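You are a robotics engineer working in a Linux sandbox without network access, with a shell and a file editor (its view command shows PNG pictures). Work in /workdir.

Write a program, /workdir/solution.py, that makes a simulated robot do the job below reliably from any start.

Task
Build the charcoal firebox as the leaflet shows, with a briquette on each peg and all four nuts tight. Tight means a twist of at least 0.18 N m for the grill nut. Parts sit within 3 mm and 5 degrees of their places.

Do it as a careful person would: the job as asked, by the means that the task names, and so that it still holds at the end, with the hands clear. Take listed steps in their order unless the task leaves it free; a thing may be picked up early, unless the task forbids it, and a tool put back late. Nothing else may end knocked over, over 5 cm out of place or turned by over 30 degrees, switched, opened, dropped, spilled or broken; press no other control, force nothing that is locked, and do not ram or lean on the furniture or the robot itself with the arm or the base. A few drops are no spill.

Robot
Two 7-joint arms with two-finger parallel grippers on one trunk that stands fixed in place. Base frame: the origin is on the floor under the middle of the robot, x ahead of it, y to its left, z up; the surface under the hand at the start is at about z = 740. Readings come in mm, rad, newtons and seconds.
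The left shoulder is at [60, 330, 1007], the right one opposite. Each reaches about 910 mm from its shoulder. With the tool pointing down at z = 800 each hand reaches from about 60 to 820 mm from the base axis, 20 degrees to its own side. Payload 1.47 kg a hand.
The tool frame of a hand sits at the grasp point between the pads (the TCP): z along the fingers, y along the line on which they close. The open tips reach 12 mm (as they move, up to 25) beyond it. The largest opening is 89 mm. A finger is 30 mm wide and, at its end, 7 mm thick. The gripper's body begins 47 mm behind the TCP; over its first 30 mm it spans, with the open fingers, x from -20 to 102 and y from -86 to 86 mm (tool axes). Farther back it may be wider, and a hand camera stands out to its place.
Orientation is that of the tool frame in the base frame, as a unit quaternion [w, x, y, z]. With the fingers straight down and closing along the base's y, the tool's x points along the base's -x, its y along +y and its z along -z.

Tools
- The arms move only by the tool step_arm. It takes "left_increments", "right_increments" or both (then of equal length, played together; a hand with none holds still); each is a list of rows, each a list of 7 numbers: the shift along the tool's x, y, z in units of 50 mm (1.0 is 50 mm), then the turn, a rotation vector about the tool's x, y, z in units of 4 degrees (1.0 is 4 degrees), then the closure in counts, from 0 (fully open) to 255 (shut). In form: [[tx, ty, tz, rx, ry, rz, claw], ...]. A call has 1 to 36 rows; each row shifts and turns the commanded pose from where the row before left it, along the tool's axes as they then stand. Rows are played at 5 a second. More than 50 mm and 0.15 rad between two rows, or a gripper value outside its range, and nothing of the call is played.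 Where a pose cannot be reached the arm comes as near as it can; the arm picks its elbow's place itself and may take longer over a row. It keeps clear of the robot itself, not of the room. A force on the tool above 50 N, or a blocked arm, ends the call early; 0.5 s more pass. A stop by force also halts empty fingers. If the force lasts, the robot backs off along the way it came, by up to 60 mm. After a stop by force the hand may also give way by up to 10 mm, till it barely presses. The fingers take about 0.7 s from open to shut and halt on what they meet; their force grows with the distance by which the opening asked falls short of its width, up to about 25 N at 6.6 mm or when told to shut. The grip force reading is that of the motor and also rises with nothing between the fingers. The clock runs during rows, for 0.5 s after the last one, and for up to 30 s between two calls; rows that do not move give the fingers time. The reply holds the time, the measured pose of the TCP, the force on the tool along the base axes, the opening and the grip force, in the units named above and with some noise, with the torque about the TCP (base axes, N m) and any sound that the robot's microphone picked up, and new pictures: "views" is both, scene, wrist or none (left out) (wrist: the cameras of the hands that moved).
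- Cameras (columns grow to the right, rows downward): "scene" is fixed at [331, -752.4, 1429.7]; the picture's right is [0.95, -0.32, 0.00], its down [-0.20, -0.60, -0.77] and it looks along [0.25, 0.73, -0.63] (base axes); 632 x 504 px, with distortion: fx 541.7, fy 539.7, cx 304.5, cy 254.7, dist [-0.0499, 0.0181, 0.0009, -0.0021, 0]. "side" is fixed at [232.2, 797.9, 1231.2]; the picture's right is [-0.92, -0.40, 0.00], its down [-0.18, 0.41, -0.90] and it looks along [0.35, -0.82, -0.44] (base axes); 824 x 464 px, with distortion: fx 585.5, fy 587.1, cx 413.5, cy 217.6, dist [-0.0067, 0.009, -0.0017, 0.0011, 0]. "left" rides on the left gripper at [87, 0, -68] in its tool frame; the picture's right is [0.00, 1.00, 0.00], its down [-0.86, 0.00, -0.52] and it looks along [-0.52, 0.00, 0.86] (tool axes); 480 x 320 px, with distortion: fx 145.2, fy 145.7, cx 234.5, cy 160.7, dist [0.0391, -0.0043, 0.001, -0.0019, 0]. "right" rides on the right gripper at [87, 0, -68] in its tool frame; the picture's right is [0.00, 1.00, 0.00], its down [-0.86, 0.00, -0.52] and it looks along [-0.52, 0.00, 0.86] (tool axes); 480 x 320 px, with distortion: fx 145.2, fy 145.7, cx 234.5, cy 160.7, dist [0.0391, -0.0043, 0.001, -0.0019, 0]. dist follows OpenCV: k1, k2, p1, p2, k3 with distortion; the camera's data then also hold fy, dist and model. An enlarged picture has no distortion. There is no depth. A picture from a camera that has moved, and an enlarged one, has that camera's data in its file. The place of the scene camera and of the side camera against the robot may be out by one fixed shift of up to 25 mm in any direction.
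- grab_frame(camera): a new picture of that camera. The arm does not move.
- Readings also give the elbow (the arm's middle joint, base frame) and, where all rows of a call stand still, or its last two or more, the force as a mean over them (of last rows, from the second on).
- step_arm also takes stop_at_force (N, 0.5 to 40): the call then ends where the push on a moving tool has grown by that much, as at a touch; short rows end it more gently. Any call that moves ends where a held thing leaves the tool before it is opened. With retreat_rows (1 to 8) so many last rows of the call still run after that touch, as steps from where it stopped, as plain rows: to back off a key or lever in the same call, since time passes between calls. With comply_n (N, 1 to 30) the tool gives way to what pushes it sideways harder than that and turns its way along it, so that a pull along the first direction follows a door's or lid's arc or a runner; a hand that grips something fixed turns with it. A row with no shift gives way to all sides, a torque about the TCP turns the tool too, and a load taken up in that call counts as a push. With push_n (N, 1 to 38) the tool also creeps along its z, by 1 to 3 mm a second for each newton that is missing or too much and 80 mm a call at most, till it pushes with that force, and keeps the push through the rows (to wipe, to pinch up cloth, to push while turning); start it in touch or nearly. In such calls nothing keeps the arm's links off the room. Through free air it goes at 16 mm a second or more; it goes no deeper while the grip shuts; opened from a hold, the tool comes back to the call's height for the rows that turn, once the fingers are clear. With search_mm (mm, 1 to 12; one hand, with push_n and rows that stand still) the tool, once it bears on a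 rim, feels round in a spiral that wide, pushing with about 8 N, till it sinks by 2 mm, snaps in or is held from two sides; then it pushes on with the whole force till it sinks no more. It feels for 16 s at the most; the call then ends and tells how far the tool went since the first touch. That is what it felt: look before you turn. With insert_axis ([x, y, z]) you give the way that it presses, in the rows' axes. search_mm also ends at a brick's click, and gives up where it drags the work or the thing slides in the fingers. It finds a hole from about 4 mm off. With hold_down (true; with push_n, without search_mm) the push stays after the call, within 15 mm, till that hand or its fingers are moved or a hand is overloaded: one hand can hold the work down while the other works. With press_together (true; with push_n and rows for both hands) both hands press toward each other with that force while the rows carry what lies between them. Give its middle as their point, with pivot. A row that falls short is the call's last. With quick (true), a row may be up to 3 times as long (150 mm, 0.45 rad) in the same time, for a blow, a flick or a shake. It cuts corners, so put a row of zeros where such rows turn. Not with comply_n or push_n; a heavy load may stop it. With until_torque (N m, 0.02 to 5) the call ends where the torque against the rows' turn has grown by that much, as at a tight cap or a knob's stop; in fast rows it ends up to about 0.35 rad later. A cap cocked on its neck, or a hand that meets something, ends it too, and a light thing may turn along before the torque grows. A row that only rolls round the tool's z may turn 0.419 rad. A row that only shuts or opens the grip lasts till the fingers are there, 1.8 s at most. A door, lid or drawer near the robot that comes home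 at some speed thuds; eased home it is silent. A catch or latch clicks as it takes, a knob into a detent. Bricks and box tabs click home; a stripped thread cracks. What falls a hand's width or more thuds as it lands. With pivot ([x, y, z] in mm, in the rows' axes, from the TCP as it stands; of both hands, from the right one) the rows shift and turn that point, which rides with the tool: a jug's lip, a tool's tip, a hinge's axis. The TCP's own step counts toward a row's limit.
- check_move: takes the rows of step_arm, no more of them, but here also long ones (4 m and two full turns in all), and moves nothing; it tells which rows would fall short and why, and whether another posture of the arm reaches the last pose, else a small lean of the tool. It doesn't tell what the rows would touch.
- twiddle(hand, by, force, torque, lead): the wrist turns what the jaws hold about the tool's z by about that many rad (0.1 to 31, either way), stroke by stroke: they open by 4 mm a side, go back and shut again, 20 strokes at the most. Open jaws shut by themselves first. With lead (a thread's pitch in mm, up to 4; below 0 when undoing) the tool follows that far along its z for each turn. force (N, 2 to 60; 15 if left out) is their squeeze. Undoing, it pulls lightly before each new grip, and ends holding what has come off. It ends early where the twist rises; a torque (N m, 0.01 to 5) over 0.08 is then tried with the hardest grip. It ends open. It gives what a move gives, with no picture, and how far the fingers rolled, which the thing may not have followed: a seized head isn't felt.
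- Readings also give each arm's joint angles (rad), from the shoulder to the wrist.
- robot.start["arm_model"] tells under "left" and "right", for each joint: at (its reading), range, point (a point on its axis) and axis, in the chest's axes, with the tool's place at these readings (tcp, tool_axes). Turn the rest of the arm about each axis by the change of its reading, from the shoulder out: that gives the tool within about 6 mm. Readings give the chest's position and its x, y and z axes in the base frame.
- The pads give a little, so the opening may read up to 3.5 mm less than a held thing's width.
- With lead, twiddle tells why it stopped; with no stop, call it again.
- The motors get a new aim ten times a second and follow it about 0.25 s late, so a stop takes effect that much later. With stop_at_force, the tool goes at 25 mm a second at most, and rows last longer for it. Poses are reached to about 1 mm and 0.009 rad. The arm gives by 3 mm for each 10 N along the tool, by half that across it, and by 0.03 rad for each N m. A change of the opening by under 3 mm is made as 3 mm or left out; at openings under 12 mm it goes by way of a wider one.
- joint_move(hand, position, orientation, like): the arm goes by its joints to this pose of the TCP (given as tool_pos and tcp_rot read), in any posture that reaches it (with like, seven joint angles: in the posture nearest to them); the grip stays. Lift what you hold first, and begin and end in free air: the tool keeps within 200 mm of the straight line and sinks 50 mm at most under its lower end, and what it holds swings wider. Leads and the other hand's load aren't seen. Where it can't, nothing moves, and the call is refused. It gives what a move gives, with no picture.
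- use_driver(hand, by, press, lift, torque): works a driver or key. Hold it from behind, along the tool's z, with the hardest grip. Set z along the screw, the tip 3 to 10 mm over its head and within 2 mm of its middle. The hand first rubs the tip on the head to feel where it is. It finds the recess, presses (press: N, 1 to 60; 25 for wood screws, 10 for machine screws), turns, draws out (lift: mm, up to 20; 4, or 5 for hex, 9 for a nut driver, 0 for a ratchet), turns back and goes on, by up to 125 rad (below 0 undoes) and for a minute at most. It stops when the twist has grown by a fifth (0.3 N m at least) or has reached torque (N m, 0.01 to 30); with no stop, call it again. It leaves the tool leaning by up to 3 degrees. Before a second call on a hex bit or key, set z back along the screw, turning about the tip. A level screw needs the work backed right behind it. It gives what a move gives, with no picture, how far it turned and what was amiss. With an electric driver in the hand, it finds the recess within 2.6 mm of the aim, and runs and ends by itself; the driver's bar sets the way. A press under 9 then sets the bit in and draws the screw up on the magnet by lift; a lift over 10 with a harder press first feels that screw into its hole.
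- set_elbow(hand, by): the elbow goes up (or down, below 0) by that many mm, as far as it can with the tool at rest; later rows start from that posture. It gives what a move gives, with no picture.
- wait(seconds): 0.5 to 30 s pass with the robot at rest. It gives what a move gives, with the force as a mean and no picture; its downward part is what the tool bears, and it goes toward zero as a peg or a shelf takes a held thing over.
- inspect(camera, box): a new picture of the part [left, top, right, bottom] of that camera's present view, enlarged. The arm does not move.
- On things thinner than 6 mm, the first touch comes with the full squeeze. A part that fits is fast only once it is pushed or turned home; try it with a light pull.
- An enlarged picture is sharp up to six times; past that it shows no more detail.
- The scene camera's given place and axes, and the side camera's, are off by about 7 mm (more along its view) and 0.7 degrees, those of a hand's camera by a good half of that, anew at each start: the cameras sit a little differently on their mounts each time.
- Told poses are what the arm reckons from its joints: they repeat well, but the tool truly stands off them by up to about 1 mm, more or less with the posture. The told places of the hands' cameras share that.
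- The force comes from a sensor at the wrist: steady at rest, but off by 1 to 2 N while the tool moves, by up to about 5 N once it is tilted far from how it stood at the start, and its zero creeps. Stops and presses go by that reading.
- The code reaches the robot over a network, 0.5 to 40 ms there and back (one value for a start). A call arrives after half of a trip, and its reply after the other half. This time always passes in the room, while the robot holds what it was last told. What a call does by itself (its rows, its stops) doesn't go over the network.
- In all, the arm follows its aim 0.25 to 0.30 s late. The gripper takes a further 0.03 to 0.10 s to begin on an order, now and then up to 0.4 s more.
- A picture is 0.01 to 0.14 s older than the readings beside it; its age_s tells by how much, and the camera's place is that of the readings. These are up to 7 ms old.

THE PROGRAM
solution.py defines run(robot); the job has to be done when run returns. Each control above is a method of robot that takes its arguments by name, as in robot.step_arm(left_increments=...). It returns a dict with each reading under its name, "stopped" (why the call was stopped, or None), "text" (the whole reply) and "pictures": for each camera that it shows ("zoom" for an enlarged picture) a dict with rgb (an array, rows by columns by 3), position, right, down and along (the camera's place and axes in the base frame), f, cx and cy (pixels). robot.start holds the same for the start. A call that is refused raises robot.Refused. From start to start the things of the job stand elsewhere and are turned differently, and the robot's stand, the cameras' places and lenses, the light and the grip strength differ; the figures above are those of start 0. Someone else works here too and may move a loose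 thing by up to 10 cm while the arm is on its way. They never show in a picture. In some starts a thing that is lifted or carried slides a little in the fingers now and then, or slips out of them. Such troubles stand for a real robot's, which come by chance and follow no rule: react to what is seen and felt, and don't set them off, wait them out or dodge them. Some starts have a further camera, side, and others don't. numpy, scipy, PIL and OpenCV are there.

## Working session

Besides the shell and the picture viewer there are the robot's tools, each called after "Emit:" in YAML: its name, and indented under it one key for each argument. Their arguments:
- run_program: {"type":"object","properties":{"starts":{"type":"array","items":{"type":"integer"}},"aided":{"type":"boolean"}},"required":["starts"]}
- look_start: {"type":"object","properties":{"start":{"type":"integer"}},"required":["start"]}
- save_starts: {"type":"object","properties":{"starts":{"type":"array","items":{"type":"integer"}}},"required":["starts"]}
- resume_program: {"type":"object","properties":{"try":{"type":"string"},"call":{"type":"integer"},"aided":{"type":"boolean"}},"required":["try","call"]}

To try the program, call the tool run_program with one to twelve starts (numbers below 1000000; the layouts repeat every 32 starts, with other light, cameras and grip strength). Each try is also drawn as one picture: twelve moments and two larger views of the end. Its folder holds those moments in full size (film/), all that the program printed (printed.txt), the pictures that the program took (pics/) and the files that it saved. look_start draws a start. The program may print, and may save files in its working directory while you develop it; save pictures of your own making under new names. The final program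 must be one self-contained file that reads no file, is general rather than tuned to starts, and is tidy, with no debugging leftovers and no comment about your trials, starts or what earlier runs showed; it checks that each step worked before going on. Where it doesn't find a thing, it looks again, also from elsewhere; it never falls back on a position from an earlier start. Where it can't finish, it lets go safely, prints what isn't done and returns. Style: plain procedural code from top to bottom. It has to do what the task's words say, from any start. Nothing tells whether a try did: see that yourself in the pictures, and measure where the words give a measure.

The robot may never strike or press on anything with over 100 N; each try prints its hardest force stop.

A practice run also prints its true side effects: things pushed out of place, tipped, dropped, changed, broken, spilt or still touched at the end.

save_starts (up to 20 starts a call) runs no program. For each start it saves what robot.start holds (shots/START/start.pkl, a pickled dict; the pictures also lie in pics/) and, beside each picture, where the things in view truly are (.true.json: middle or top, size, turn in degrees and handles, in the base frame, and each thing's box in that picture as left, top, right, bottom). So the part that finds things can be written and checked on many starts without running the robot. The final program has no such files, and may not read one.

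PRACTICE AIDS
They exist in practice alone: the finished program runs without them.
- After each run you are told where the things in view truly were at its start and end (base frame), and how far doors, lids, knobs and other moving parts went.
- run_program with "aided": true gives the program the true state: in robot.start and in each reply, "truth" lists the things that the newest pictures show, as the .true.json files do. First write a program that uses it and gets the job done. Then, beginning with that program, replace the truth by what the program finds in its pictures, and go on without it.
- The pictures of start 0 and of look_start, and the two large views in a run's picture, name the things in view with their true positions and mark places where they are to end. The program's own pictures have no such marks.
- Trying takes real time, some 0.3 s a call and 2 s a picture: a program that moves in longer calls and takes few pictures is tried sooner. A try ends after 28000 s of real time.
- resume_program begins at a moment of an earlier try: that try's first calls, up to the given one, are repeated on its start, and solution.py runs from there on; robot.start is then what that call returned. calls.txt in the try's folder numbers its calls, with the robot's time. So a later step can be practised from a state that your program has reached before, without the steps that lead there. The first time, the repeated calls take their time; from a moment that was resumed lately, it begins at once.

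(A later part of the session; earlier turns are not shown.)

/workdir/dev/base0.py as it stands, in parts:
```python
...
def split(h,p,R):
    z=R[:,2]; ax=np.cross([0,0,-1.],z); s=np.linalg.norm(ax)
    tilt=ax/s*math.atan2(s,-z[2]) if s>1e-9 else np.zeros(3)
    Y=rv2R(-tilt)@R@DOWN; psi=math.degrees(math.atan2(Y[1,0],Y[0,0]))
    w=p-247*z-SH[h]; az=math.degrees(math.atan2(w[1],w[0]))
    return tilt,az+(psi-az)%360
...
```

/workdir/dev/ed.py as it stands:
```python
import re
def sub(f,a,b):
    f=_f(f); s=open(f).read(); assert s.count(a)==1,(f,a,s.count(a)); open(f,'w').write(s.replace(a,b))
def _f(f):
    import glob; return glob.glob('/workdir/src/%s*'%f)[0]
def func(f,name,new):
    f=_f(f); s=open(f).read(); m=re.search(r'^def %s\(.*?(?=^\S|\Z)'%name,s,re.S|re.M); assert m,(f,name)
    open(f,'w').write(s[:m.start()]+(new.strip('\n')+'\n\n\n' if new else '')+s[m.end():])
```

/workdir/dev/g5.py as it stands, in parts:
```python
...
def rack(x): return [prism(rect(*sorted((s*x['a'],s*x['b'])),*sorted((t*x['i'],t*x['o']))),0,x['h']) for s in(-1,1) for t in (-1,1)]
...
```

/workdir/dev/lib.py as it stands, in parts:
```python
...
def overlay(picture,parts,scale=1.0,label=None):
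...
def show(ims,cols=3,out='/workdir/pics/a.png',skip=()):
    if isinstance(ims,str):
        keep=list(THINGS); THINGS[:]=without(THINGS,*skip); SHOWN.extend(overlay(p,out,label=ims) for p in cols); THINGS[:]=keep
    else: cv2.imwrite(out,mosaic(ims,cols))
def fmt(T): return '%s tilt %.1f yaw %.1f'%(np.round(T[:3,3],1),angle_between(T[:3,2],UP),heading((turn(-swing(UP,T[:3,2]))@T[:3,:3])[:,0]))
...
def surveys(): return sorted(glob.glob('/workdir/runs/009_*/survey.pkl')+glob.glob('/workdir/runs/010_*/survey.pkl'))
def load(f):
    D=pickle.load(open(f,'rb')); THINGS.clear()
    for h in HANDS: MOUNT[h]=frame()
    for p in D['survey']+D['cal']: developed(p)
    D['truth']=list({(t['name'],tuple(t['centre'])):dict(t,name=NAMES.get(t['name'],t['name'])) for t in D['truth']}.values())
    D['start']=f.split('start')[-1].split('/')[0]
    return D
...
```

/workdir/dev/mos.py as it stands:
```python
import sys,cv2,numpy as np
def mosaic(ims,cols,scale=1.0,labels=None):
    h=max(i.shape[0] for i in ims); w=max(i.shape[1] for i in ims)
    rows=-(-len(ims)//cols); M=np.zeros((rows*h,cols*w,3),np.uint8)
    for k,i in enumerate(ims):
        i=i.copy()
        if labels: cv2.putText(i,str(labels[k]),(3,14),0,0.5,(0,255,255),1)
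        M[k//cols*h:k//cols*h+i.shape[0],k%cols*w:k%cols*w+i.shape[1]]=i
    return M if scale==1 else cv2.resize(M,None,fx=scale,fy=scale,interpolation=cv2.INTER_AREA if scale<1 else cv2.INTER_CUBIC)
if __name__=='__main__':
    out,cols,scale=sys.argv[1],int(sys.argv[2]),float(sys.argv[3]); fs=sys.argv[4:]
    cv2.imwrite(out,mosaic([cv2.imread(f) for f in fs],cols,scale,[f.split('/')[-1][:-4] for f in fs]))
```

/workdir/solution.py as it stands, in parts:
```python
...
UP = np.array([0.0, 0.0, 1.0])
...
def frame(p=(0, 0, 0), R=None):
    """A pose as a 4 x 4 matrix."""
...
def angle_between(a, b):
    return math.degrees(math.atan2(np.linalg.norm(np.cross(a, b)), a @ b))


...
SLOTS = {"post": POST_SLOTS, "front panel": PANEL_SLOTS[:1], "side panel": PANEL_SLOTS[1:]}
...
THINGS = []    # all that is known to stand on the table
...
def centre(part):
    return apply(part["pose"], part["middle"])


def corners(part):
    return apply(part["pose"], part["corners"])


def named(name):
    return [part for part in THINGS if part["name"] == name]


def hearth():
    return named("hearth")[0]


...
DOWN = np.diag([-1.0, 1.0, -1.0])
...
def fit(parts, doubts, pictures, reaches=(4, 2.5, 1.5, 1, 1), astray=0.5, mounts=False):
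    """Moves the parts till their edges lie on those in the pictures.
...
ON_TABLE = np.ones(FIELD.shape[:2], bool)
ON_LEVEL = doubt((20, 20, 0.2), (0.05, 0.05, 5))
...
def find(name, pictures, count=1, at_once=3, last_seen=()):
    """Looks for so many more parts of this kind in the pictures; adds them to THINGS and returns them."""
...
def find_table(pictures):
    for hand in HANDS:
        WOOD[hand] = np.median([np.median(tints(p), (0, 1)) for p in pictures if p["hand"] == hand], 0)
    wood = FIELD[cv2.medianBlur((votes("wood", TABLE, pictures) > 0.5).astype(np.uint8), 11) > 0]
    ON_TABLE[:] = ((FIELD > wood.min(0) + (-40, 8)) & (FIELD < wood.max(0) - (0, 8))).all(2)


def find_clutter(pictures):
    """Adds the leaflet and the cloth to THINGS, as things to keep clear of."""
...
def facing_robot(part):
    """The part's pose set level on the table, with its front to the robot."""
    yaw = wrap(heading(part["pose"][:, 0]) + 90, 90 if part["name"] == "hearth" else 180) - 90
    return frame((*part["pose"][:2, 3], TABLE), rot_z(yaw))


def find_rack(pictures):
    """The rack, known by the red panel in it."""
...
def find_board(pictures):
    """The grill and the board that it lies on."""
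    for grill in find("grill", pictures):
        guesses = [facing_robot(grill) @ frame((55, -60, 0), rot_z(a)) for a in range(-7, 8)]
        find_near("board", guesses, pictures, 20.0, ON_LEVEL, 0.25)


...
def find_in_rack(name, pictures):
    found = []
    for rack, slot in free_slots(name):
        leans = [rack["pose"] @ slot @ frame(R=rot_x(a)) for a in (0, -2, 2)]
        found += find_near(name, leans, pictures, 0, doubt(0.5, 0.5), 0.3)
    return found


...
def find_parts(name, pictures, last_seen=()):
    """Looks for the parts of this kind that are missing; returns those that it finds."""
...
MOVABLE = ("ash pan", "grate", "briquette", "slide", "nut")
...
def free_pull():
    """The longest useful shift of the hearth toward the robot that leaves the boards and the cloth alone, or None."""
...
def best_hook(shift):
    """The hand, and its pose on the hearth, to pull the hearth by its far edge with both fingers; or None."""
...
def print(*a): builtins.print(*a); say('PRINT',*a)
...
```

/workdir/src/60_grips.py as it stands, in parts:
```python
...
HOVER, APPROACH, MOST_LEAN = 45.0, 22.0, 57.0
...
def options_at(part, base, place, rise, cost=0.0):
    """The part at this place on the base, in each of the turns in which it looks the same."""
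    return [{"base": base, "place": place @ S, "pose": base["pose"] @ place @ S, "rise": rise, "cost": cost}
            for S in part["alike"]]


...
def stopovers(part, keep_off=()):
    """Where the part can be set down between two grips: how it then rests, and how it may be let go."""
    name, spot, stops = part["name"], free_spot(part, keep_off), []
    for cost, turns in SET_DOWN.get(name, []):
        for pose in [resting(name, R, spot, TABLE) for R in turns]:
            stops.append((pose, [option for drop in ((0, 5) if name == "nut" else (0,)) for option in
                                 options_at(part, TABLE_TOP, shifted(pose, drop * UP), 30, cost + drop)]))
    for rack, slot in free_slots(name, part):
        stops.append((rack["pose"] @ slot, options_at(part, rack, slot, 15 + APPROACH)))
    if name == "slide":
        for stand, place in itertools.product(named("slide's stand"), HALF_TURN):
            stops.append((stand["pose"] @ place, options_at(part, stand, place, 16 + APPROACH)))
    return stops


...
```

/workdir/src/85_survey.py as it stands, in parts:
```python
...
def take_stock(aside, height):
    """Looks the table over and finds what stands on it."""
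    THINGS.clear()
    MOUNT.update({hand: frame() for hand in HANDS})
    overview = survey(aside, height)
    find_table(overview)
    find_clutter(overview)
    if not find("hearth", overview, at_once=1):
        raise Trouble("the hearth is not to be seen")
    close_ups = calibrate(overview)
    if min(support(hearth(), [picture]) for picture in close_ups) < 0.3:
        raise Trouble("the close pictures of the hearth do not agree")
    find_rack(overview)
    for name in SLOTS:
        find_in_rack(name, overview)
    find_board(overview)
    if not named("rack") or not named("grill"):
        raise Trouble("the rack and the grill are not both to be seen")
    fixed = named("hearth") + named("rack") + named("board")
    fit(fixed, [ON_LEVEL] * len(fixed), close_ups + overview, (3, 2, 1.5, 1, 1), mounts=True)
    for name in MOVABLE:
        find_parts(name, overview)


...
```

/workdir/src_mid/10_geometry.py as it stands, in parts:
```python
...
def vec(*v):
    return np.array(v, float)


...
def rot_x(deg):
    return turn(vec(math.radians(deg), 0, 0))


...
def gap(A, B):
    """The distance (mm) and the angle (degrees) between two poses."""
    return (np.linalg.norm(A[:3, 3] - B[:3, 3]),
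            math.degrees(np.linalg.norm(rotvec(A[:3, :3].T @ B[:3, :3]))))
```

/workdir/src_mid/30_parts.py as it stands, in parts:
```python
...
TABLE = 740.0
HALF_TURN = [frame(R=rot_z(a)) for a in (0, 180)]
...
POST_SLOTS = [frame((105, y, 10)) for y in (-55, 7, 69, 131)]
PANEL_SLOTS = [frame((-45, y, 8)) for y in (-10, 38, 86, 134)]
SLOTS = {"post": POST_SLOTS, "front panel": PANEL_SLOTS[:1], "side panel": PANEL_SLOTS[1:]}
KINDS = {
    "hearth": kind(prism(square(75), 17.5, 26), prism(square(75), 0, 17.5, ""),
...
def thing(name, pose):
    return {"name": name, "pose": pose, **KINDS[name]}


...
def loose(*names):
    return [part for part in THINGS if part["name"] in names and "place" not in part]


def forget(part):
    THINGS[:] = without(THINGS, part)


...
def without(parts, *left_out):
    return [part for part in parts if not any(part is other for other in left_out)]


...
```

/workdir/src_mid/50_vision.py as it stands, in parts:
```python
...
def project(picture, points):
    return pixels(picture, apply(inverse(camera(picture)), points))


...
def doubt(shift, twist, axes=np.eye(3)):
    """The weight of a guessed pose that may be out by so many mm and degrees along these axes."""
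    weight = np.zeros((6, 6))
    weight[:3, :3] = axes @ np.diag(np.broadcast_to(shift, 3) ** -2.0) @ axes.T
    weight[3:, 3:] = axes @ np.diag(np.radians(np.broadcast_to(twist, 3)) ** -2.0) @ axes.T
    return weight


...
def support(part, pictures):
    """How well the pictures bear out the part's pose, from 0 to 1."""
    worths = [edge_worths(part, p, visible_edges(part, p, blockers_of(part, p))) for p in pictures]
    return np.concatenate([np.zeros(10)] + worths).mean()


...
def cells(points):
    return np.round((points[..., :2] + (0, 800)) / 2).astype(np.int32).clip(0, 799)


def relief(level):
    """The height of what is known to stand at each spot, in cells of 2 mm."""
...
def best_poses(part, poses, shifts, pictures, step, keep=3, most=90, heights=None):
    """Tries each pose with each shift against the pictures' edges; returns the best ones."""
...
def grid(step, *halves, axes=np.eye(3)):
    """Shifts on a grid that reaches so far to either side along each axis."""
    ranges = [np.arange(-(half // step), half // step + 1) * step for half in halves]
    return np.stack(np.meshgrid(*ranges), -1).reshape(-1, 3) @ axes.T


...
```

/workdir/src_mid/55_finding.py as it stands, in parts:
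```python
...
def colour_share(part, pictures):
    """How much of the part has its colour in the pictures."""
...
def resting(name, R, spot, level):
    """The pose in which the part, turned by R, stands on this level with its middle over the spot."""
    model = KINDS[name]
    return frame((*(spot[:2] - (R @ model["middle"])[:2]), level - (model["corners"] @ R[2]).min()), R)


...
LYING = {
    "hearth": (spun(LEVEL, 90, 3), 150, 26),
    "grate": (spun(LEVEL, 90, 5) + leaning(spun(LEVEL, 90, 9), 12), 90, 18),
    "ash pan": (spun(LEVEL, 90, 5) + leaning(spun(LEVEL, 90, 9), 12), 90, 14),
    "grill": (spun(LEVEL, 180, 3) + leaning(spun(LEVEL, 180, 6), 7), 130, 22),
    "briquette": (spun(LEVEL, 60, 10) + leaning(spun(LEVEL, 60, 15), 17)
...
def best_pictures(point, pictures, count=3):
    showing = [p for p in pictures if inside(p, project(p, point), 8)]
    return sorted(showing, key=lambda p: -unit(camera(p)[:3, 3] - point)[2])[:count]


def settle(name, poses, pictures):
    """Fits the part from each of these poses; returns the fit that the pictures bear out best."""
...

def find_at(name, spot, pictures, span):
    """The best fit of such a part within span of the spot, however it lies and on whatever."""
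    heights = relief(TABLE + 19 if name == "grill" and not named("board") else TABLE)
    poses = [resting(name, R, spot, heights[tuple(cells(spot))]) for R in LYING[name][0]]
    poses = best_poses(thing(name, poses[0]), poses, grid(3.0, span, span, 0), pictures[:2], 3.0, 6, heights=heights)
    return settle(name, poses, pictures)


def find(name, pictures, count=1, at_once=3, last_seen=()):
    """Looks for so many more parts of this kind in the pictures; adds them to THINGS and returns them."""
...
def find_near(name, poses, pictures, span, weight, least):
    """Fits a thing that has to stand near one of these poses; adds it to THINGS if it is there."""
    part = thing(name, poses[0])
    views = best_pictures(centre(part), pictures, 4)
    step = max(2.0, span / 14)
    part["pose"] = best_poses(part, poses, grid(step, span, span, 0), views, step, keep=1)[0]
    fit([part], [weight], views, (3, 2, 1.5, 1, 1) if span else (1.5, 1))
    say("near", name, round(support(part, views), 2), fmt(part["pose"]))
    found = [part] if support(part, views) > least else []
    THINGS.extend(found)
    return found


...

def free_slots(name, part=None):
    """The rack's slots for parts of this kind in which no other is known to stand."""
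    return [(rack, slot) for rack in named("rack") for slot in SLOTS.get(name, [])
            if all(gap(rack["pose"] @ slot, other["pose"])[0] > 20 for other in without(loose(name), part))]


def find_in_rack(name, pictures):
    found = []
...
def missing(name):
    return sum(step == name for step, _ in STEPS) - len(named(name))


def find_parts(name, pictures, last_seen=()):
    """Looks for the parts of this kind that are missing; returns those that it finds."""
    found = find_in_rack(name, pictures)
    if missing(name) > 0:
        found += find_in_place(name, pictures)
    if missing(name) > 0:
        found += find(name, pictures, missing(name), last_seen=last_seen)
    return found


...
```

```bash
cd /workdir && wc -l src/* solution.py | tail -15 && python -m pyflakes solution.py 2>&1 | head; cat > dev/s3.py <<'EOF'
from lib import *
import lib
LOG=[]
def say(*a): LOG.append(' '.join(str(x) for x in a))
lib.say=say
def detect(D):
    S=D['survey']; ON_TABLE[:]=True; LOG.clear()
    for p in S+D['cal']: p['shift']=np.zeros(3)
    t=time.time(); find_table(S); find_clutter(S); h=find('hearth',S,1,1)[0]; T=[time.time()-t]
    h['pose']=facing_robot(h)
    fit([h],[ON_LEVEL],D['cal'],(16,12,8,6,4,2.5,1.5,1),mounts=True)
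    fit([h],[ON_LEVEL],D['cal']+S,(3,2,1.5,1,1),mounts=True)
    t=time.time(); find_rack(S)
    for n in SLOTS: find_in_rack(n,S)
    find_board(S); big=named('hearth')+named('rack')+named('board')
    fit(big,[ON_LEVEL]*len(big),D['cal']+S,(3,2,1.5,1,1),mounts=True); T.append(time.time()-t)
    for n in MOVABLE:
        t=time.time(); find_parts(n,S); T.append(time.time()-t)
    return T
if __name__=='__main__':
  ims=[]
  sel=sys.argv[1:]
  for f in surveys():
    D=load(f)
    if sel and D['start'] not in sel: continue
    T=detect(D); out=[]
    for t in D['truth']:
        c=[p for p in named(t['name'])]
        if not c: out.append('MISSING '+t['name']); continue
        p=min(c,key=lambda p:np.linalg.norm(centre(p)-t['centre'])); e=np.linalg.norm(centre(p)-t['centre']); ti=angle_between(p['pose'][:3,2],UP)
        if t['name']=='briquette': ti=min(ti,180-ti)
        if e>3 or abs(ti-t['tilt'])>4: out.append('%s err %.1f tilt %.0f/%d'%(t['name'],e,ti,t['tilt']))
    print(D['start'],np.round(T,1),out,'nuts',[(int(centre(p)[2]),int(angle_between(p['pose'][:3,2],UP))) for p in named('nut')])
    sh=free_pull(); LOG.clear(); b=best_hook(sh) if sh is not None else None
    print('    hearth',fmt(hearth()['pose']),'pull',sh,b and (b[0],fmt(b[1]@frame(R=DOWN))),[round(corners(l)[:,0].min()) for l in named('leaflet')])
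    if sel: ims+=[overlay(p,THINGS) for p in D['survey']]; print('\n'.join(LOG))
  if ims: show(ims,4)
EOF
cd dev && timeout 550 python s3.py
```

```text
    13 src/00_head.py
    79 src/10_geometry.py
   121 src/20_shapes.py
   159 src/30_parts.py
   168 src/40_arms.py
   129 src/45_paths.py
   275 src/50_vision.py
   282 src/55_finding.py
   159 src/60_grips.py
   183 src/70_handling.py
   263 src/80_building.py
   259 src/85_survey.py
  2165 solution.py
  4255 total
python3.13: No module named pyflakes
64 [0.7 4.2 0.6 0.5 1.  0.9 1. ] ['briquette err 4.1 tilt 6/0'] nuts [(747, 7), (754, 2), (747, 2), (755, 2)]
    hearth [638.9  14.5 740.4] tilt 0.1 yaw -91.8 pull [-113.92    0.      0.  ] ('left', '[-0.  96.6 33.1] tilt 16.0 yaw -90.0') [814]
65 [2.  4.4 3.  2.6 1.  0.8 1. ] ['ash pan err 7.3 tilt 12/0'] nuts [(748, 11), (746, 6), (746, 3), (755, 3)]
    hearth [591.8 101.2 740.2] tilt 0.0 yaw -100.0 pull [-66.85   0.     0.  ] ('left', '[-0.  98.  28.8] tilt 0.0 yaw -90.0') [794]
68 [0.6 4.2 0.6 0.5 1.  1.  1.3] ['slide err 2.1 tilt 114/65'] nuts [(747, 2), (747, 7), (746, 5), (755, 2)]
    hearth [593.9 -30.2 740.4] tilt 0.0 yaw -93.8 pull [-68.92   0.     0.  ] ('right', '[-0.  98.  28.8] tilt 0.0 yaw -90.0') [798]
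71 [2.3 5.1 4.1 0.6 1.  1.2 1.6] ['briquette err 4.5 tilt 14/14'] nuts [(746, 1), (755, 2), (747, 2), (747, 2)]
    hearth [682.3 -27.8 740.4] tilt 0.1 yaw -77.2 pull [-157.32    0.      0.  ] ('right', '[-0.  95.5 35.1] tilt 24.0 yaw -90.0') [846]
73 [0.7 5.2 0.9 0.6 1.  1.1 1.3] ['slide err 1.6 tilt 103/77', 'briquette err 3.1 tilt 2/0', 'briquette err 3.8 tilt 88/90'] nuts [(747, 2), (746, 3), (746, 1), (754, 91)]
    hearth [572.9 -57.3 740.4] tilt 0.1 yaw -94.6 pull [-47.83   0.     0.  ] ('right', '[-0.  98.  28.8] tilt 0.0 yaw -90.0') [818]
75 [0.7 5.  0.7 0.6 1.4 1.  0.9] [] nuts [(747, 22), (747, 7), (755, 4), (745, 13)]
    hearth [581.7 183.  740.3] tilt 0.1 yaw -91.0 pull [-56.7   0.    0. ] ('left', '[-0.  98.  28.8] tilt 0.0 yaw -90.0') [802]
77 [2.5 5.3 0.8 0.7 1.5 1.3 1.2] [] nuts [(747, 0), (747, 2), (746, 7), (748, 4)]
    hearth [674.6 122.6 740.3] tilt 0.1 yaw -82.2 pull [-149.59    0.      0.  ] ('left', '[-0.  96.6 33.1] tilt 16.0 yaw -90.0') [810]
78 [0.8 5.  0.7 0.6 0.9 2.3 1.4] ['MISSING slide'] nuts [(747, 1), (747, 0), (747, 1), (746, 3)]
    hearth [662.4 -34.6 740.3] tilt 0.1 yaw -100.0 pull [-137.43    0.      0.  ] ('right', '[-0.  96.6 33.1] tilt 16.0 yaw -90.0') [854]
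80 [0.8 5.3 0.8 0.7 1.  0.9 1.4] [] nuts [(747, 2), (745, 6), (754, 0), (746, 2)]
    hearth [663.5 -59.6 740.1] tilt 0.1 yaw -92.3 pull [-138.52    0.      0.  ] ('right', '[-0.  96.6 33.1] tilt 16.0 yaw -90.0') [818]
85 [0.8 4.7 1.  3.6 1.4 1.3 1.2] ['ash pan err 6.7 tilt 12/0'] nuts [(749, 5), (747, 2), (747, 7), (747, 1)]
    hearth [673.2 108.8 740.3] tilt 0.1 yaw -106.5 pull [-148.2    0.     0. ] ('left', '[-0.  96.6 33.1] tilt 16.0 yaw -90.0') [866]
86 [0.7 4.3 0.6 0.7 1.1 0.4 1.2] [] nuts [(746, 0), (747, 18), (755, 2), (751, 46)]
    hearth [710.  118.7 740.4] tilt 0.0 yaw -87.5 pull [-184.98    0.      0.  ] ('left', '[-0.  95.5 35.1] tilt 24.0 yaw -90.0') [862]
91 [0.6 5.  0.8 0.6 1.  1.1 1.3] ['slide err 1.1 tilt 118/62', 'ash pan err 3.3 tilt 0/0'] nuts [(746, 1), (749, 17), (747, 5), (755, 2)]
    hearth [532.2 -46.  740.3] tilt 0.1 yaw -93.9 pull None None [810]
```

```bash
cd /workdir/dev && timeout 550 python s3.py 78 65 85 68 | grep -v "^near\|^refine" | cut -c1-160 | grep -v "find nut\|find briq"
```

```text
65 [2.6 5.3 3.6 3.2 1.3 1.  1.2] ['ash pan err 7.3 tilt 12/0'] nuts [(748, 11), (746, 6), (746, 3), (755, 3)]
    hearth [591.8 101.2 740.2] tilt 0.0 yaw -100.0 pull [-66.85   0.     0.  ] ('left', '[-0.  98.  28.8] tilt 0.0 yaw -90.0') [794]
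hook left 0 0 8.2 0.8
hook left 8 0 8.6 4.0
hook left 16 0 9.4 7.2
hook left 24 0 10.6 10.5
hook left 32 0 12.0 13.7
hook left 40 0 13.7 17.0
hook right 0 0 8.2 inf
hook right 8 0 8.6 inf
hook right 16 0 9.4 13.9
hook right 24 0 10.6 12.7
hook right 32 0 12.0 16.0
hook right 40 0 13.7 19.3
68 [0.8 5.6 0.8 0.6 1.1 1.  1.3] ['slide err 2.1 tilt 114/65'] nuts [(747, 2), (747, 7), (746, 5), (755, 2)]
    hearth [593.9 -30.2 740.4] tilt 0.0 yaw -93.8 pull [-68.92   0.     0.  ] ('right', '[-0.  98.  28.8] tilt 0.0 yaw -90.0') [798]
hook left 0 0 8.3 inf
hook left 8 0 8.8 7.0
hook left 16 0 9.6 8.2
hook left 24 0 10.7 11.5
hook left 32 0 12.1 14.8
hook left 40 0 13.8 18.1
hook right 0 0 8.3 2.6
hook right 8 0 8.8 5.1
hook right 16 0 9.6 8.4
hook right 24 0 10.7 11.7
hook right 32 0 12.1 15.0
hook right 40 0 13.8 18.3
78 [0.9 5.4 0.7 0.5 1.  2.1 1.5] ['MISSING slide'] nuts [(747, 1), (747, 0), (747, 1), (746, 3)]
    hearth [662.4 -34.6 740.3] tilt 0.1 yaw -100.0 pull [-137.43    0.      0.  ] ('right', '[-0.  96.6 33.1] tilt 16.0 yaw -90.0') [854]
hook left 0 0 8.3 inf
hook left 8 0 8.8 inf
hook left 16 0 9.6 inf
hook left 24 0 10.7 14.8
hook left 32 0 12.1 14.4
hook left 40 0 13.9 17.7
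hook right 0 0 8.3 inf
hook right 8 0 8.8 inf
hook right 16 0 9.6 8.7
hook right 24 0 10.7 12.0
hook right 32 0 12.1 15.3
hook right 40 0 13.9 18.6
85 [0.8 4.9 0.8 3.4 1.3 1.2 1.2] ['ash pan err 6.7 tilt 12/0'] nuts [(749, 5), (747, 2), (747, 7), (747, 1)]
    hearth [673.2 108.8 740.3] tilt 0.1 yaw -106.5 pull [-148.2    0.     0. ] ('left', '[-0.  96.6 33.1] tilt 16.0 yaw -90.0') [866]
hook left 0 0 8.3 inf
hook left 8 0 8.8 14.8
hook left 16 0 9.6 6.8
hook left 24 0 10.7 10.0
hook left 32 0 12.1 13.2
hook left 40 0 13.8 16.4
hook right 0 0 8.3 inf
hook right 8 0 8.8 inf
hook right 16 0 9.6 inf
hook right 24 0 10.7 inf
hook right 32 0 12.1 inf
hook right 40 0 13.8 inf
```

```bash
cd /workdir/dev && python - <<'EOF'
s=open('s3.py').read()
s=s.replace("sh=free_pull(); LOG.clear(); b=","sh=free_pull(); L=list(LOG); b=").replace("print('\\n'.join(LOG))","print('\\n'.join(L))")
open('s3.py','w').write(s)
EOF
timeout 550 python s3.py 78 65 85 | grep -v "^near\|^refine" | cut -c1-160 | grep -v "find nut\|find briq"
```

```text
65 [2.4 3.8 2.5 2.2 0.9 0.7 0.8] ['ash pan err 7.3 tilt 12/0'] nuts [(748, 11), (746, 6), (746, 3), (755, 3)]
    hearth [591.8 101.2 740.2] tilt 0.0 yaw -100.0 pull [-66.85   0.     0.  ] ('left', '[-0.  98.  28.8] tilt 0.0 yaw -90.0') [794]
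find hearth 0.43 0.99 [589.8 104.  740.3] tilt 3.2 yaw 80.7
there hearth 0.43 0.42
find hearth 0.27 0.26 [ 508.  -180.9  735.7] tilt 2.5 yaw 1.5
find hearth 0.29 0.76 [551.3  63.6 737. ] tilt 4.0 yaw 0.1
there hearth 0.29 0.42
find hearth 0.24 0.71 [625.8 127.4 740.9] tilt 2.7 yaw 73.6
there hearth 0.23 0.42
find hearth 0.26 0.23 [537.3 177.2 738.3] tilt 4.8 yaw 90.2
find grill 0.23 0.04 [509.6 -68.  755.4] tilt 3.9 yaw 89.4
find grill 0.77 0.98 [673.1 -93.5 761.5] tilt 0.2 yaw 90.0
find ash pan 0.51 0.92 [521.4 -53.7 755.3] tilt 11.9 yaw -0.4
there ash pan 0.51 0.42
find ash pan 0.25 0.23 [583.7 -21.3 762.8] tilt 14.6 yaw 81.3
find ash pan 0.25 0.54 [512.7 -32.6 758.4] tilt 13.3 yaw 3.4
there ash pan 0.25 0.42
find ash pan 0.29 0.37 [588.7 -83.6 757.5] tilt 20.0 yaw -0.5
there ash pan 0.29 0.42
find ash pan 0.17 0.33 [493.4 -80.  744.8] tilt 7.3 yaw -1.8
find grate 0.44 1.0 [ 520.6 -174.   748.6] tilt 2.4 yaw 89.9
there grate 0.43 0.42
find grate 0.23 0.05 [ 775.8 -161.8  763.9] tilt 5.7 yaw 25.1
find grate 0.26 0.08 [ 563.3 -142.6  765.1] tilt 12.3 yaw 0.4
find grate 0.28 0.07 [ 504.  -143.4  751.2] tilt 8.2 yaw -2.5
find grate 0.22 0.02 [ 813.6 -279.7  741.2] tilt 4.5 yaw 0.3
find slide 0.67 0.94 [493.4 352.1 749.5] tilt 65.4 yaw 27.8
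78 [0.5 3.5 0.6 0.4 0.7 1.7 1. ] ['MISSING slide'] nuts [(747, 1), (747, 0), (747, 1), (746, 3)]
    hearth [662.4 -34.6 740.3] tilt 0.1 yaw -100.0 pull [-137.43    0.      0.  ] ('right', '[-0.  96.6 33.1] tilt 16.0 yaw -90.0') [854]
find hearth 0.58 0.99 [660.3 -36.7 744.3] tilt 0.3 yaw 80.2
find grill 0.23 0.04 [ 527.4 -227.4  768.2] tilt 7.8 yaw 90.6
find grill 0.79 0.79 [ 740.8 -244.7  759.6] tilt 0.2 yaw 90.0
find ash pan 0.63 0.75 [ 540.2 -202.7  746.5] tilt 0.9 yaw 72.4
find grate 0.72 0.98 [ 542.4 -348.6  743.9] tilt 6.2 yaw 15.3
find slide 0.48 0.18 [630.4 255.  759.8] tilt 3.5 yaw -90.6
find slide 0.57 0.14 [627.5 255.2 748.2] tilt 2.0 yaw 90.1
85 [0.7 4.7 0.9 3.2 1.2 1.1 1.1] ['ash pan err 6.7 tilt 12/0'] nuts [(749, 5), (747, 2), (747, 7), (747, 1)]
    hearth [673.2 108.8 740.3] tilt 0.1 yaw -106.5 pull [-148.2    0.     0. ] ('left', '[-0.  96.6 33.1] tilt 16.0 yaw -90.0') [866]
find hearth 0.55 0.99 [670.3 108.6 739.9] tilt 0.1 yaw 73.7
find grill 0.24 0.13 [605.5 -65.2 762.1] tilt 4.5 yaw 179.2
find grill 0.79 0.86 [740.6 -94.7 760.2] tilt 0.2 yaw 90.0
find ash pan 0.53 0.82 [590.6 -56.  754.6] tilt 12.4 yaw -0.0
find grate 0.51 1.0 [ 562.4 -169.9  748.1] tilt 0.2 yaw 69.7
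there grate 0.5 0.42
find grate 0.27 0.03 [ 881.8 -232.5  742.3] tilt 8.2 yaw 0.8
find grate 0.22 0.71 [ 577.5 -207.5  756.5] tilt 13.2 yaw -0.2
there grate 0.22 0.42
find grate 0.23 0.2 [ 586.2 -144.9  757.4] tilt 16.9 yaw 0.1
find grate 0.28 0.33 [ 550.1 -340.5  746.5] tilt 13.4 yaw 0.1
find slide 0.73 0.98 [634.2 432.4 765.4] tilt 89.4 yaw -66.3
```

```bash
cd /workdir/dev && cat > e4.py <<'EOF'
from s3 import *
ims=[]
def crop(p,parts,c,h=70,sc=3):
    im=overlay(p,parts,sc); u=(project(p,c)*sc).astype(int); H=h*sc
    im=cv2.copyMakeBorder(im,H,H,H,H,0); return im[u[1]:u[1]+2*H,u[0]:u[0]+2*H]
for st,name in (('65','ash pan'),('85','ash pan'),('78','slide')):
    D=load([f for f in surveys() if 'start'+st in f][0]); detect(D)
    t=[t for t in D['truth'] if t['name']==name][0]; print(t)
    c=vec(*t['centre']); V=best_pictures(c,D['survey'])
    if name=='slide':
        q=find_at('slide',c[:2],V,15); print(q['support'],[colour_share(q,[v]) for v in V]); THINGS.append(q)
    ims+=[crop(p,THINGS,c) for p in V]
show(ims,3)
EOF
python e4.py
```

```text
{'name': 'ash pan', 'centre': [521.0, -54.0, 756.0], 'size': [90.0, 90.0, 16.0], 'yaw': -90.0, 'tilt': 0, 'foot_top_z': [748.0, 764.0]}
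{'name': 'ash pan', 'centre': [587.0, -55.0, 756.0], 'size': [90.0, 90.0, 16.0], 'yaw': -90.0, 'tilt': 0, 'foot_top_z': [748.0, 764.0]}
{'name': 'slide', 'centre': [618.0, 255.0, 773.0], 'size': [64.0, 18.0, 50.0], 'yaw': -90.0, 'tilt': 2, 'foot_top_z': [747.0, 798.0]}
0.48784691045123607 [np.float64(0.11475409836065574), np.float64(0.2545454545454545), np.float64(0.13114754098360656)]
```

View /workdir/pics/a.png

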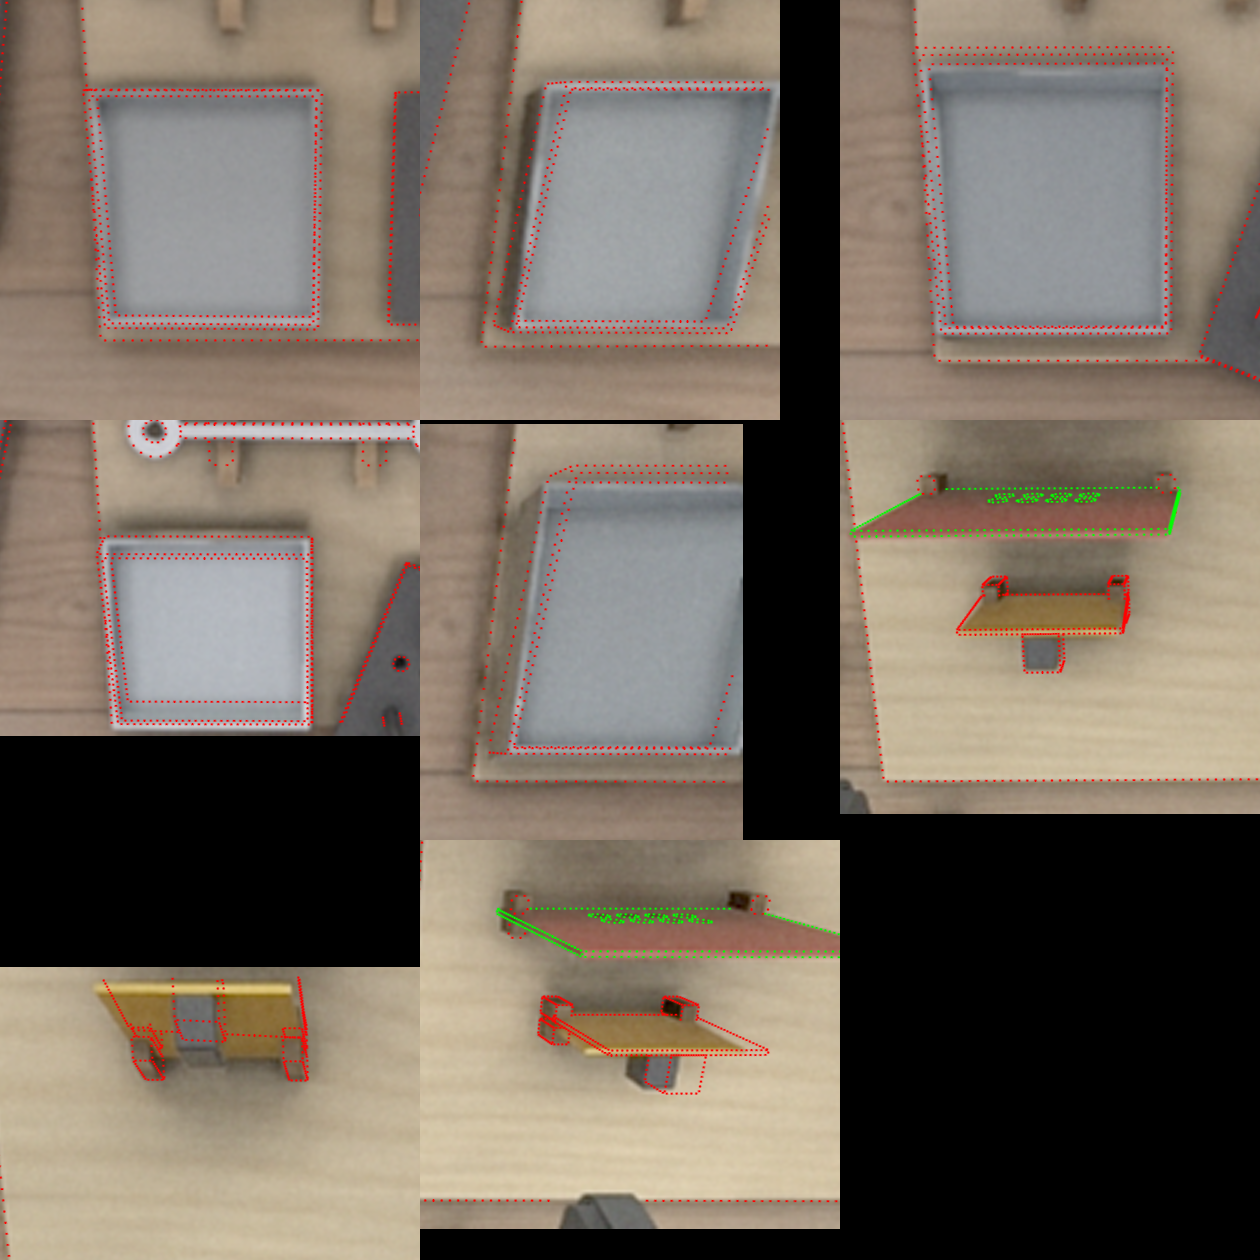

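```bash
cd /workdir && cat > /tmp/e.py <<'EOF'
import sys; sys.path.insert(0,'/workdir/dev')
from ed import *
sub('30','''SLOTS = {"post": POST_SLOTS, "front panel": PANEL_SLOTS[:1], "side panel": PANEL_SLOTS[1:]}
''','''SLOTS = {"post": ("rack", POST_SLOTS), "front panel": ("rack", PANEL_SLOTS[:1]),
         "side panel": ("rack", PANEL_SLOTS[1:]), "slide": ("slide's stand", HALF_TURN)}
''')
func('55','find_at','''
def find_at(name, spot, pictures, span):
    """The best fit of such a part within span of the spot, however it lies and on whatever."""
    heights, best = relief(TABLE + 19 if name == "grill" and not named("board") else TABLE), []
    for _, turns in itertools.groupby(LYING[name][0], key=lambda R: round(R[2, 2], 2)):
        poses = [resting(name, R, spot, heights[tuple(cells(spot))]) for R in turns]
        best += best_poses(thing(name, poses[0]), poses, grid(3.0, span, span, 0), pictures[:2], 3.0, heights=heights)
    return settle(name, best, pictures)
''')
func('55','free_slots','''
def free_slots(name, part=None):
    """The slots for parts of this kind in which no other is known to stand, each with the thing that it is in."""
    holder, slots = SLOTS.get(name, (None, []))
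    return [(base, slot) for base in named(holder) for slot in slots
            if all(gap(base["pose"] @ slot, other["pose"])[0] > 20 for other in without(loose(name), part))]
''')
func('55','find_in_rack','''
def find_in_slots(name, pictures):
    found = []
    for base, slot in free_slots(name):
        leans = [base["pose"] @ slot @ frame(R=rot_x(a)) for a in (0, -2, 2)]
        found += find_near(name, leans, pictures, 0, doubt(0.5, 0.5), 0.42 if name == "slide" else 0.3)
    while missing(name) < 0:
        forget(found.pop(np.argmin([part["support"] for part in found])))
    return found
''')
sub('55','found = find_in_rack(name, pictures)','found = find_in_slots(name, pictures)')
sub('55','''    say("near", name, round(support(part, views), 2), fmt(part["pose"]))
    found = [part] if support(part, views) > least else []
''','''    part["support"] = support(part, views)
    say("near", name, round(part["support"], 2), fmt(part["pose"]))
    found = [part] if part["support"] > least else []
''')
sub('60','''    for rack, slot in free_slots(name, part):
        stops.append((rack["pose"] @ slot, options_at(part, rack, slot, 15 + APPROACH)))
    if name == "slide":
        for stand, place in itertools.product(named("slide's stand"), HALF_TURN):
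            stops.append((stand["pose"] @ place, options_at(part, stand, place, 16 + APPROACH)))
''','''    for base, slot in free_slots(name, part):
        stops.append((base["pose"] @ slot, options_at(part, base, slot, 16 + APPROACH)))
''')
sub('85','''    for name in SLOTS:
        find_in_rack(name, overview)
''','''    for name in ("post", "front panel", "side panel"):
        find_in_slots(name, overview)
''')
s=open('/workdir/dev/s3.py').read().replace("for n in SLOTS: find_in_rack(n,S)","for n in ('post','front panel','side panel'): find_in_slots(n,S)").replace("    if sel: ims","    print('    ',[l.split()[2] for l in L if l.startswith('near slide')],'panel/post',min(float(re.search(r' (0\\.\\d+) ',l)[1]) for l in L if l.startswith(('near post','near side','near front'))))\n    if sel: ims").replace("import lib","import lib,re")
open('/workdir/dev/s3.py','w').write(s)
EOF
python /tmp/e.py; cd dev; timeout 570 python s3.py | grep -v "hearth \["
```

```text
64 [0.7 5.2 0.8 0.7 1.5 1.5 1.9] [] nuts [(746, 1), (754, 2), (747, 8), (754, 2)]
     ['0.21', '0.22'] panel/post 0.45
65 [1.9 5.1 3.6 3.1 1.6 1.5 1.8] ['ash pan err 7.3 tilt 12/0'] nuts [(750, 12), (747, 6), (755, 1), (746, 3)]
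     ['0.2', '0.21'] panel/post 0.49
68 [0.6 5.3 0.8 0.6 1.5 1.7 2. ] ['slide err 2.1 tilt 114/65'] nuts [(747, 2), (747, 3), (746, 5), (756, 3)]
     ['0.25', '0.24'] panel/post 0.54
71 [2.  4.9 3.6 0.5 1.1 1.5 1.8] ['briquette err 4.5 tilt 14/14'] nuts [(746, 1), (755, 0), (747, 2), (747, 2)]
     ['0.19', '0.22'] panel/post 0.52
73 [0.5 3.9 0.7 0.5 1.  1.3 1.4] ['slide err 1.6 tilt 103/77', 'briquette err 3.0 tilt 2/0', 'briquette err 3.7 tilt 89/90'] nuts [(746, 3), (747, 2), (746, 1), (754, 91)]
     ['0.23', '0.22'] panel/post 0.5
75 [0.5 3.8 0.6 0.5 1.3 1.1 0.9] [] nuts [(745, 17), (746, 0), (755, 4), (745, 13)]
     ['0.21', '0.22'] panel/post 0.57
77 [1.4 4.  0.6 0.5 1.3 1.4 1.2] [] nuts [(747, 0), (747, 2), (746, 7), (748, 8)]
     ['0.16', '0.16'] panel/post 0.53
78 [0.5 3.8 0.6 0.4 0.9 0.1 1.4] [] nuts [(747, 0), (747, 1), (747, 1), (746, 3)]
     ['0.65', '0.58'] panel/post 0.53
80 [0.4 3.6 0.5 0.5 1.  0.9 1.5] ['slide err 1.7 tilt 115/65'] nuts [(747, 3), (745, 6), (754, 0), (746, 1)]
     ['0.3', '0.28'] panel/post 0.58
85 [0.5 3.5 0.6 2.4 1.2 1.4 1.2] ['ash pan err 6.7 tilt 12/0'] nuts [(748, 4), (749, 6), (747, 2), (747, 1)]
     ['0.24', '0.29'] panel/post 0.47
86 [0.5 4.1 0.6 0.7 1.3 0.6 1.6] [] nuts [(746, 0), (745, 15), (755, 1), (747, 170)]
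     ['0.29', '0.32'] panel/post 0.5
91 [0.5 4.1 0.6 0.5 0.9 1.3 1.4] ['slide err 1.1 tilt 118/62', 'ash pan err 3.3 tilt 0/0'] nuts [(746, 3), (749, 15), (747, 1), (755, 4)]
     ['0.32', '0.3'] panel/post 0.6
```

```bash
cd /workdir/dev && cat > e4.py <<'EOF'
from s3 import *
ims=[]
def crop(p,parts,c,h=70,sc=3):
    im=overlay(p,parts,sc); u=(project(p,c)*sc).astype(int); H=h*sc
    im=cv2.copyMakeBorder(im,H,H,H,H,0); return im[u[1]:u[1]+2*H,u[0]:u[0]+2*H]
_settle=lib.settle
def settle(name,poses,pictures):
    if DBG:
      for p in poses:
        q=_settle(name,[p],pictures); print('  ',fmt(p),'->',fmt(q['pose']),round(q['support'],2))
    return _settle(name,poses,pictures)
lib.settle=settle
if __name__=='__main__':
  for st,name in (('65','ash pan'),('68','slide'),('80','slide')):
    DBG=0
    D=load([f for f in surveys() if 'start'+st in f][0]); detect(D)
    t=[t for t in D['truth'] if t['name']==name][0]; print(t)
    c=vec(*t['centre']); V=best_pictures(c,D['survey']); forget(named(name)[0]); DBG=1
    q=find_at(name,c[:2],V,15); THINGS.append(q)
    if name=='ash pan': H=relief(TABLE); i,j=cells(c); print(H[i-28:i+29:4,j-28:j+29:4])
    ims+=[crop(p,THINGS,c,50,4) for p in V]
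  show(ims[3:],3)
EOF
python e4.py
```

```text
{'name': 'ash pan', 'centre': [521.0, -54.0, 756.0], 'size': [90.0, 90.0, 16.0], 'yaw': -90.0, 'tilt': 0, 'foot_top_z': [748.0, 764.0]}
   [521.  -54.  747.6] tilt 0.0 yaw 0.0 -> [521.8 -53.  749.4] tilt 5.6 yaw 0.3 0.51
   [521.  -54.  747.6] tilt 0.0 yaw 5.0 -> [521.6 -53.3 748.5] tilt 4.1 yaw 1.1 0.49
   [521.  -54.  747.6] tilt 0.0 yaw 85.0 -> [520.8 -52.8 749.9] tilt 1.3 yaw 89.2 0.49
   [521.  -55.7 757. ] tilt 12.0 yaw 0.0 -> [521.6 -53.9 755.2] tilt 9.3 yaw 0.7 0.49
   [522.7 -54.  757. ] tilt 12.0 yaw 0.0 -> [521.3 -53.9 754.8] tilt 11.1 yaw -0.4 0.51
   [521.  -52.3 757. ] tilt 12.0 yaw 0.0 -> [521.4 -52.7 755.9] tilt 8.8 yaw 0.9 0.47
[[740.   740.   740.   740.   740.   740.   740.   740.   740.   740.   740.   740.   740.   740.   740.  ]
 [747.61 747.61 747.61 747.61 747.61 747.61 747.61 747.61 747.61 747.61 747.61 747.61 747.61 747.61 740.  ]
 [747.61 747.61 761.54 761.54 761.54 761.54 761.54 761.54 756.1  756.1  756.1  756.1  756.1  747.61 740.  ]
 [747.61 747.61 756.1  756.1  756.1  756.1  756.1  756.1  756.1  756.1  756.1  756.1  756.1  747.61 740.  ]
 [747.61 747.61 756.1  756.1  756.1  756.1  756.1  756.1  756.1  756.1  756.1  756.1  756.1  747.61 740.  ]
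 [747.61 747.61 756.1  756.1  756.1  756.1  756.1  756.1  756.1  756.1  756.1  756.1  756.1  747.61 740.  ]
 [747.61 747.61 756.1  756.1  756.1  756.1  756.1  756.1  756.1  756.1  756.1  756.1  756.1  747.61 740.  ]
 [747.61 747.61 756.1  756.1  756.1  756.1  756.1  756.1  756.1  756.1  756.1  756.1  756.1  747.61 740.  ]
 [747.61 747.61 756.1  756.1  756.1  756.1  756.1  756.1  756.1  756.1  756.1  756.1  756.1  747.61 740.  ]
 [747.61 747.61 756.1  756.1  756.1  756.1  756.1  756.1  756.1  756.1  756.1  756.1  756.1  747.61 740.  ]
 [747.61 747.61 756.1  756.1  756.1  756.1  756.1  756.1  756.1  756.1  756.1  756.1  756.1  747.61 740.  ]
 [747.61 747.61 756.1  756.1  756.1  756.1  756.1  756.1  756.1  756.1  756.1  756.1  756.1  747.61 740.  ]
 [747.61 747.61 756.1  756.1  756.1  756.1  756.1  756.1  756.1  756.1  756.1  756.1  756.1  747.61 740.  ]
 [747.61 747.61 747.61 747.61 747.61 747.61 747.61 747.61 747.61 747.61 747.61 747.61 747.61 747.61 740.  ]
 [747.61 747.61 747.61 747.61 747.61 747.61 747.61 747.61 747.61 747.61 747.61 747.61 747.61 747.61 740.  ]]
{'name': 'slide', 'centre': [545.0, 206.0, 752.0], 'size': [64.0, 18.0, 50.0], 'yaw': 79.0, 'tilt': 65, 'foot_top_z': [734.0, 771.0]}
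   [519.4 210.5 748.8] tilt 65.0 yaw 80.0 -> [518.2 210.5 750.8] tilt 66.9 yaw 79.1 0.77
   [520.2 214.  748.8] tilt 65.0 yaw 72.0 -> [518.2 210.5 750.9] tilt 66.8 yaw 79.0 0.77
   [519.  206.9 748.8] tilt 65.0 yaw 88.0 -> [518.2 210.5 750.8] tilt 66.9 yaw 79.2 0.77
   [516.4 210.5 758.3] tilt 80.0 yaw 80.0 -> [518.1 210.5 751.2] tilt 67.1 yaw 79.0 0.77
   [564.9 203.3 758.3] tilt 80.0 yaw -96.0 -> [564.8 201.6 766.3] tilt 105.9 yaw -102.2 0.67
   [564.2 199.7 764.8] tilt 80.0 yaw -104.0 -> [563.6 201.9 769.7] tilt 97.7 yaw -99.1 0.64
   [566.4 203.4 767.4] tilt 93.0 yaw -96.0 -> [563.3 201.9 771.2] tilt 113.8 yaw -99.9 0.78
   [514.8 210.3 767.4] tilt 93.0 yaw 80.0 -> [517.9 210.5 751.8] tilt 67.5 yaw 78.7 0.77
   [562.8 200.1 767.6] tilt 93.0 yaw -104.0 -> [563.3 201.9 771.2] tilt 113.8 yaw -99.8 0.78
   [563.6 201.7 765. ] tilt 90.0 yaw 80.0 -> [563.7 202.  770.1] tilt 106.7 yaw 82.5 0.58
   [562.8 198.3 765. ] tilt 90.0 yaw 72.0 -> [563.7 202.  770.1] tilt 106.7 yaw 82.6 0.58
   [535.2 224.5 765. ] tilt 90.0 yaw 168.0 -> [535.3 225.4 767.1] tilt 91.0 yaw 175.0 0.4
   [555.8 204.1 747.8] tilt 0.0 yaw -104.0 -> [555.3 203.8 752.8] tilt 2.6 yaw -100.3 0.37
   [556.  202.2 747.8] tilt 0.0 yaw -96.0 -> [553.  204.3 748.4] tilt 5.9 yaw -100.0 0.35
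   [555.4 203.  747.8] tilt 0.0 yaw -112.0 -> [556.8 203.4 753.4] tilt 1.8 yaw -106.0 0.36
{'name': 'slide', 'centre': [352.0, 262.0, 744.0], 'size': [64.0, 18.0, 50.0], 'yaw': -132.0, 'tilt': 65, 'foot_top_z': [726.0, 763.0]}
   [370.1 243.3 740.9] tilt 65.0 yaw -136.0 -> [372.6 245.5 739.3] tilt 65.3 yaw -131.1 0.69
   [372.5 246.  740.9] tilt 65.0 yaw -128.0 -> [372.6 245.5 739.3] tilt 65.4 yaw -131.1 0.69
   [370.3 243.9 740.9] tilt 65.0 yaw -144.0 -> [372.6 245.5 739.3] tilt 65.3 yaw -131.1 0.69
   [375.5 246.  750.5] tilt 80.0 yaw -128.0 -> [372.7 245.5 739.6] tilt 65.4 yaw -131.1 0.69
   [373.1 243.3 750.5] tilt 80.0 yaw -136.0 -> [372.7 245.5 739.6] tilt 65.4 yaw -131.1 0.69
   [333.4 276.5 750.5] tilt 80.0 yaw 56.0 -> [338.2 275.9 759.7] tilt 113.3 yaw 48.1 0.68
   [375.1 241.3 759.6] tilt 93.0 yaw -136.0 -> [375.9 242.8 753.4] tilt 83.9 yaw -130.5 0.53
   [377.3 243.9 759.6] tilt 93.0 yaw -128.0 -> [375.8 242.9 752.8] tilt 83.4 yaw -130.0 0.53
   [339.8 275.4 759.6] tilt 93.0 yaw 48.0 -> [338.8 275.7 760.9] tilt 114.7 yaw 48.1 0.7
   [370.6 245.3 741. ] tilt 90.0 yaw 48.0 -> [372.7 245.6 740.7] tilt 88.9 yaw 51.7 0.44
   [332.3 277.4 741. ] tilt 90.0 yaw -128.0 -> [335.6 278.7 744.1] tilt 94.8 yaw -134.6 0.4
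   [334.6 280.  741. ] tilt 90.0 yaw -136.0 -> [335.7 278.7 744.1] tilt 94.7 yaw -134.6 0.4
   [369.6 247.2 740. ] tilt 0.0 yaw -136.0 -> [372.7 244.5 743.7] tilt 10.6 yaw -131.6 0.36
   [338.4 273.5 740. ] tilt 0.0 yaw 72.0 -> [338.  272.5 745.8] tilt 4.1 yaw 68.6 0.28
   [336.4 275.5 740. ] tilt 0.0 yaw 56.0 -> [333.8 276.8 743. ] tilt 2.6 yaw 57.5 0.29
```

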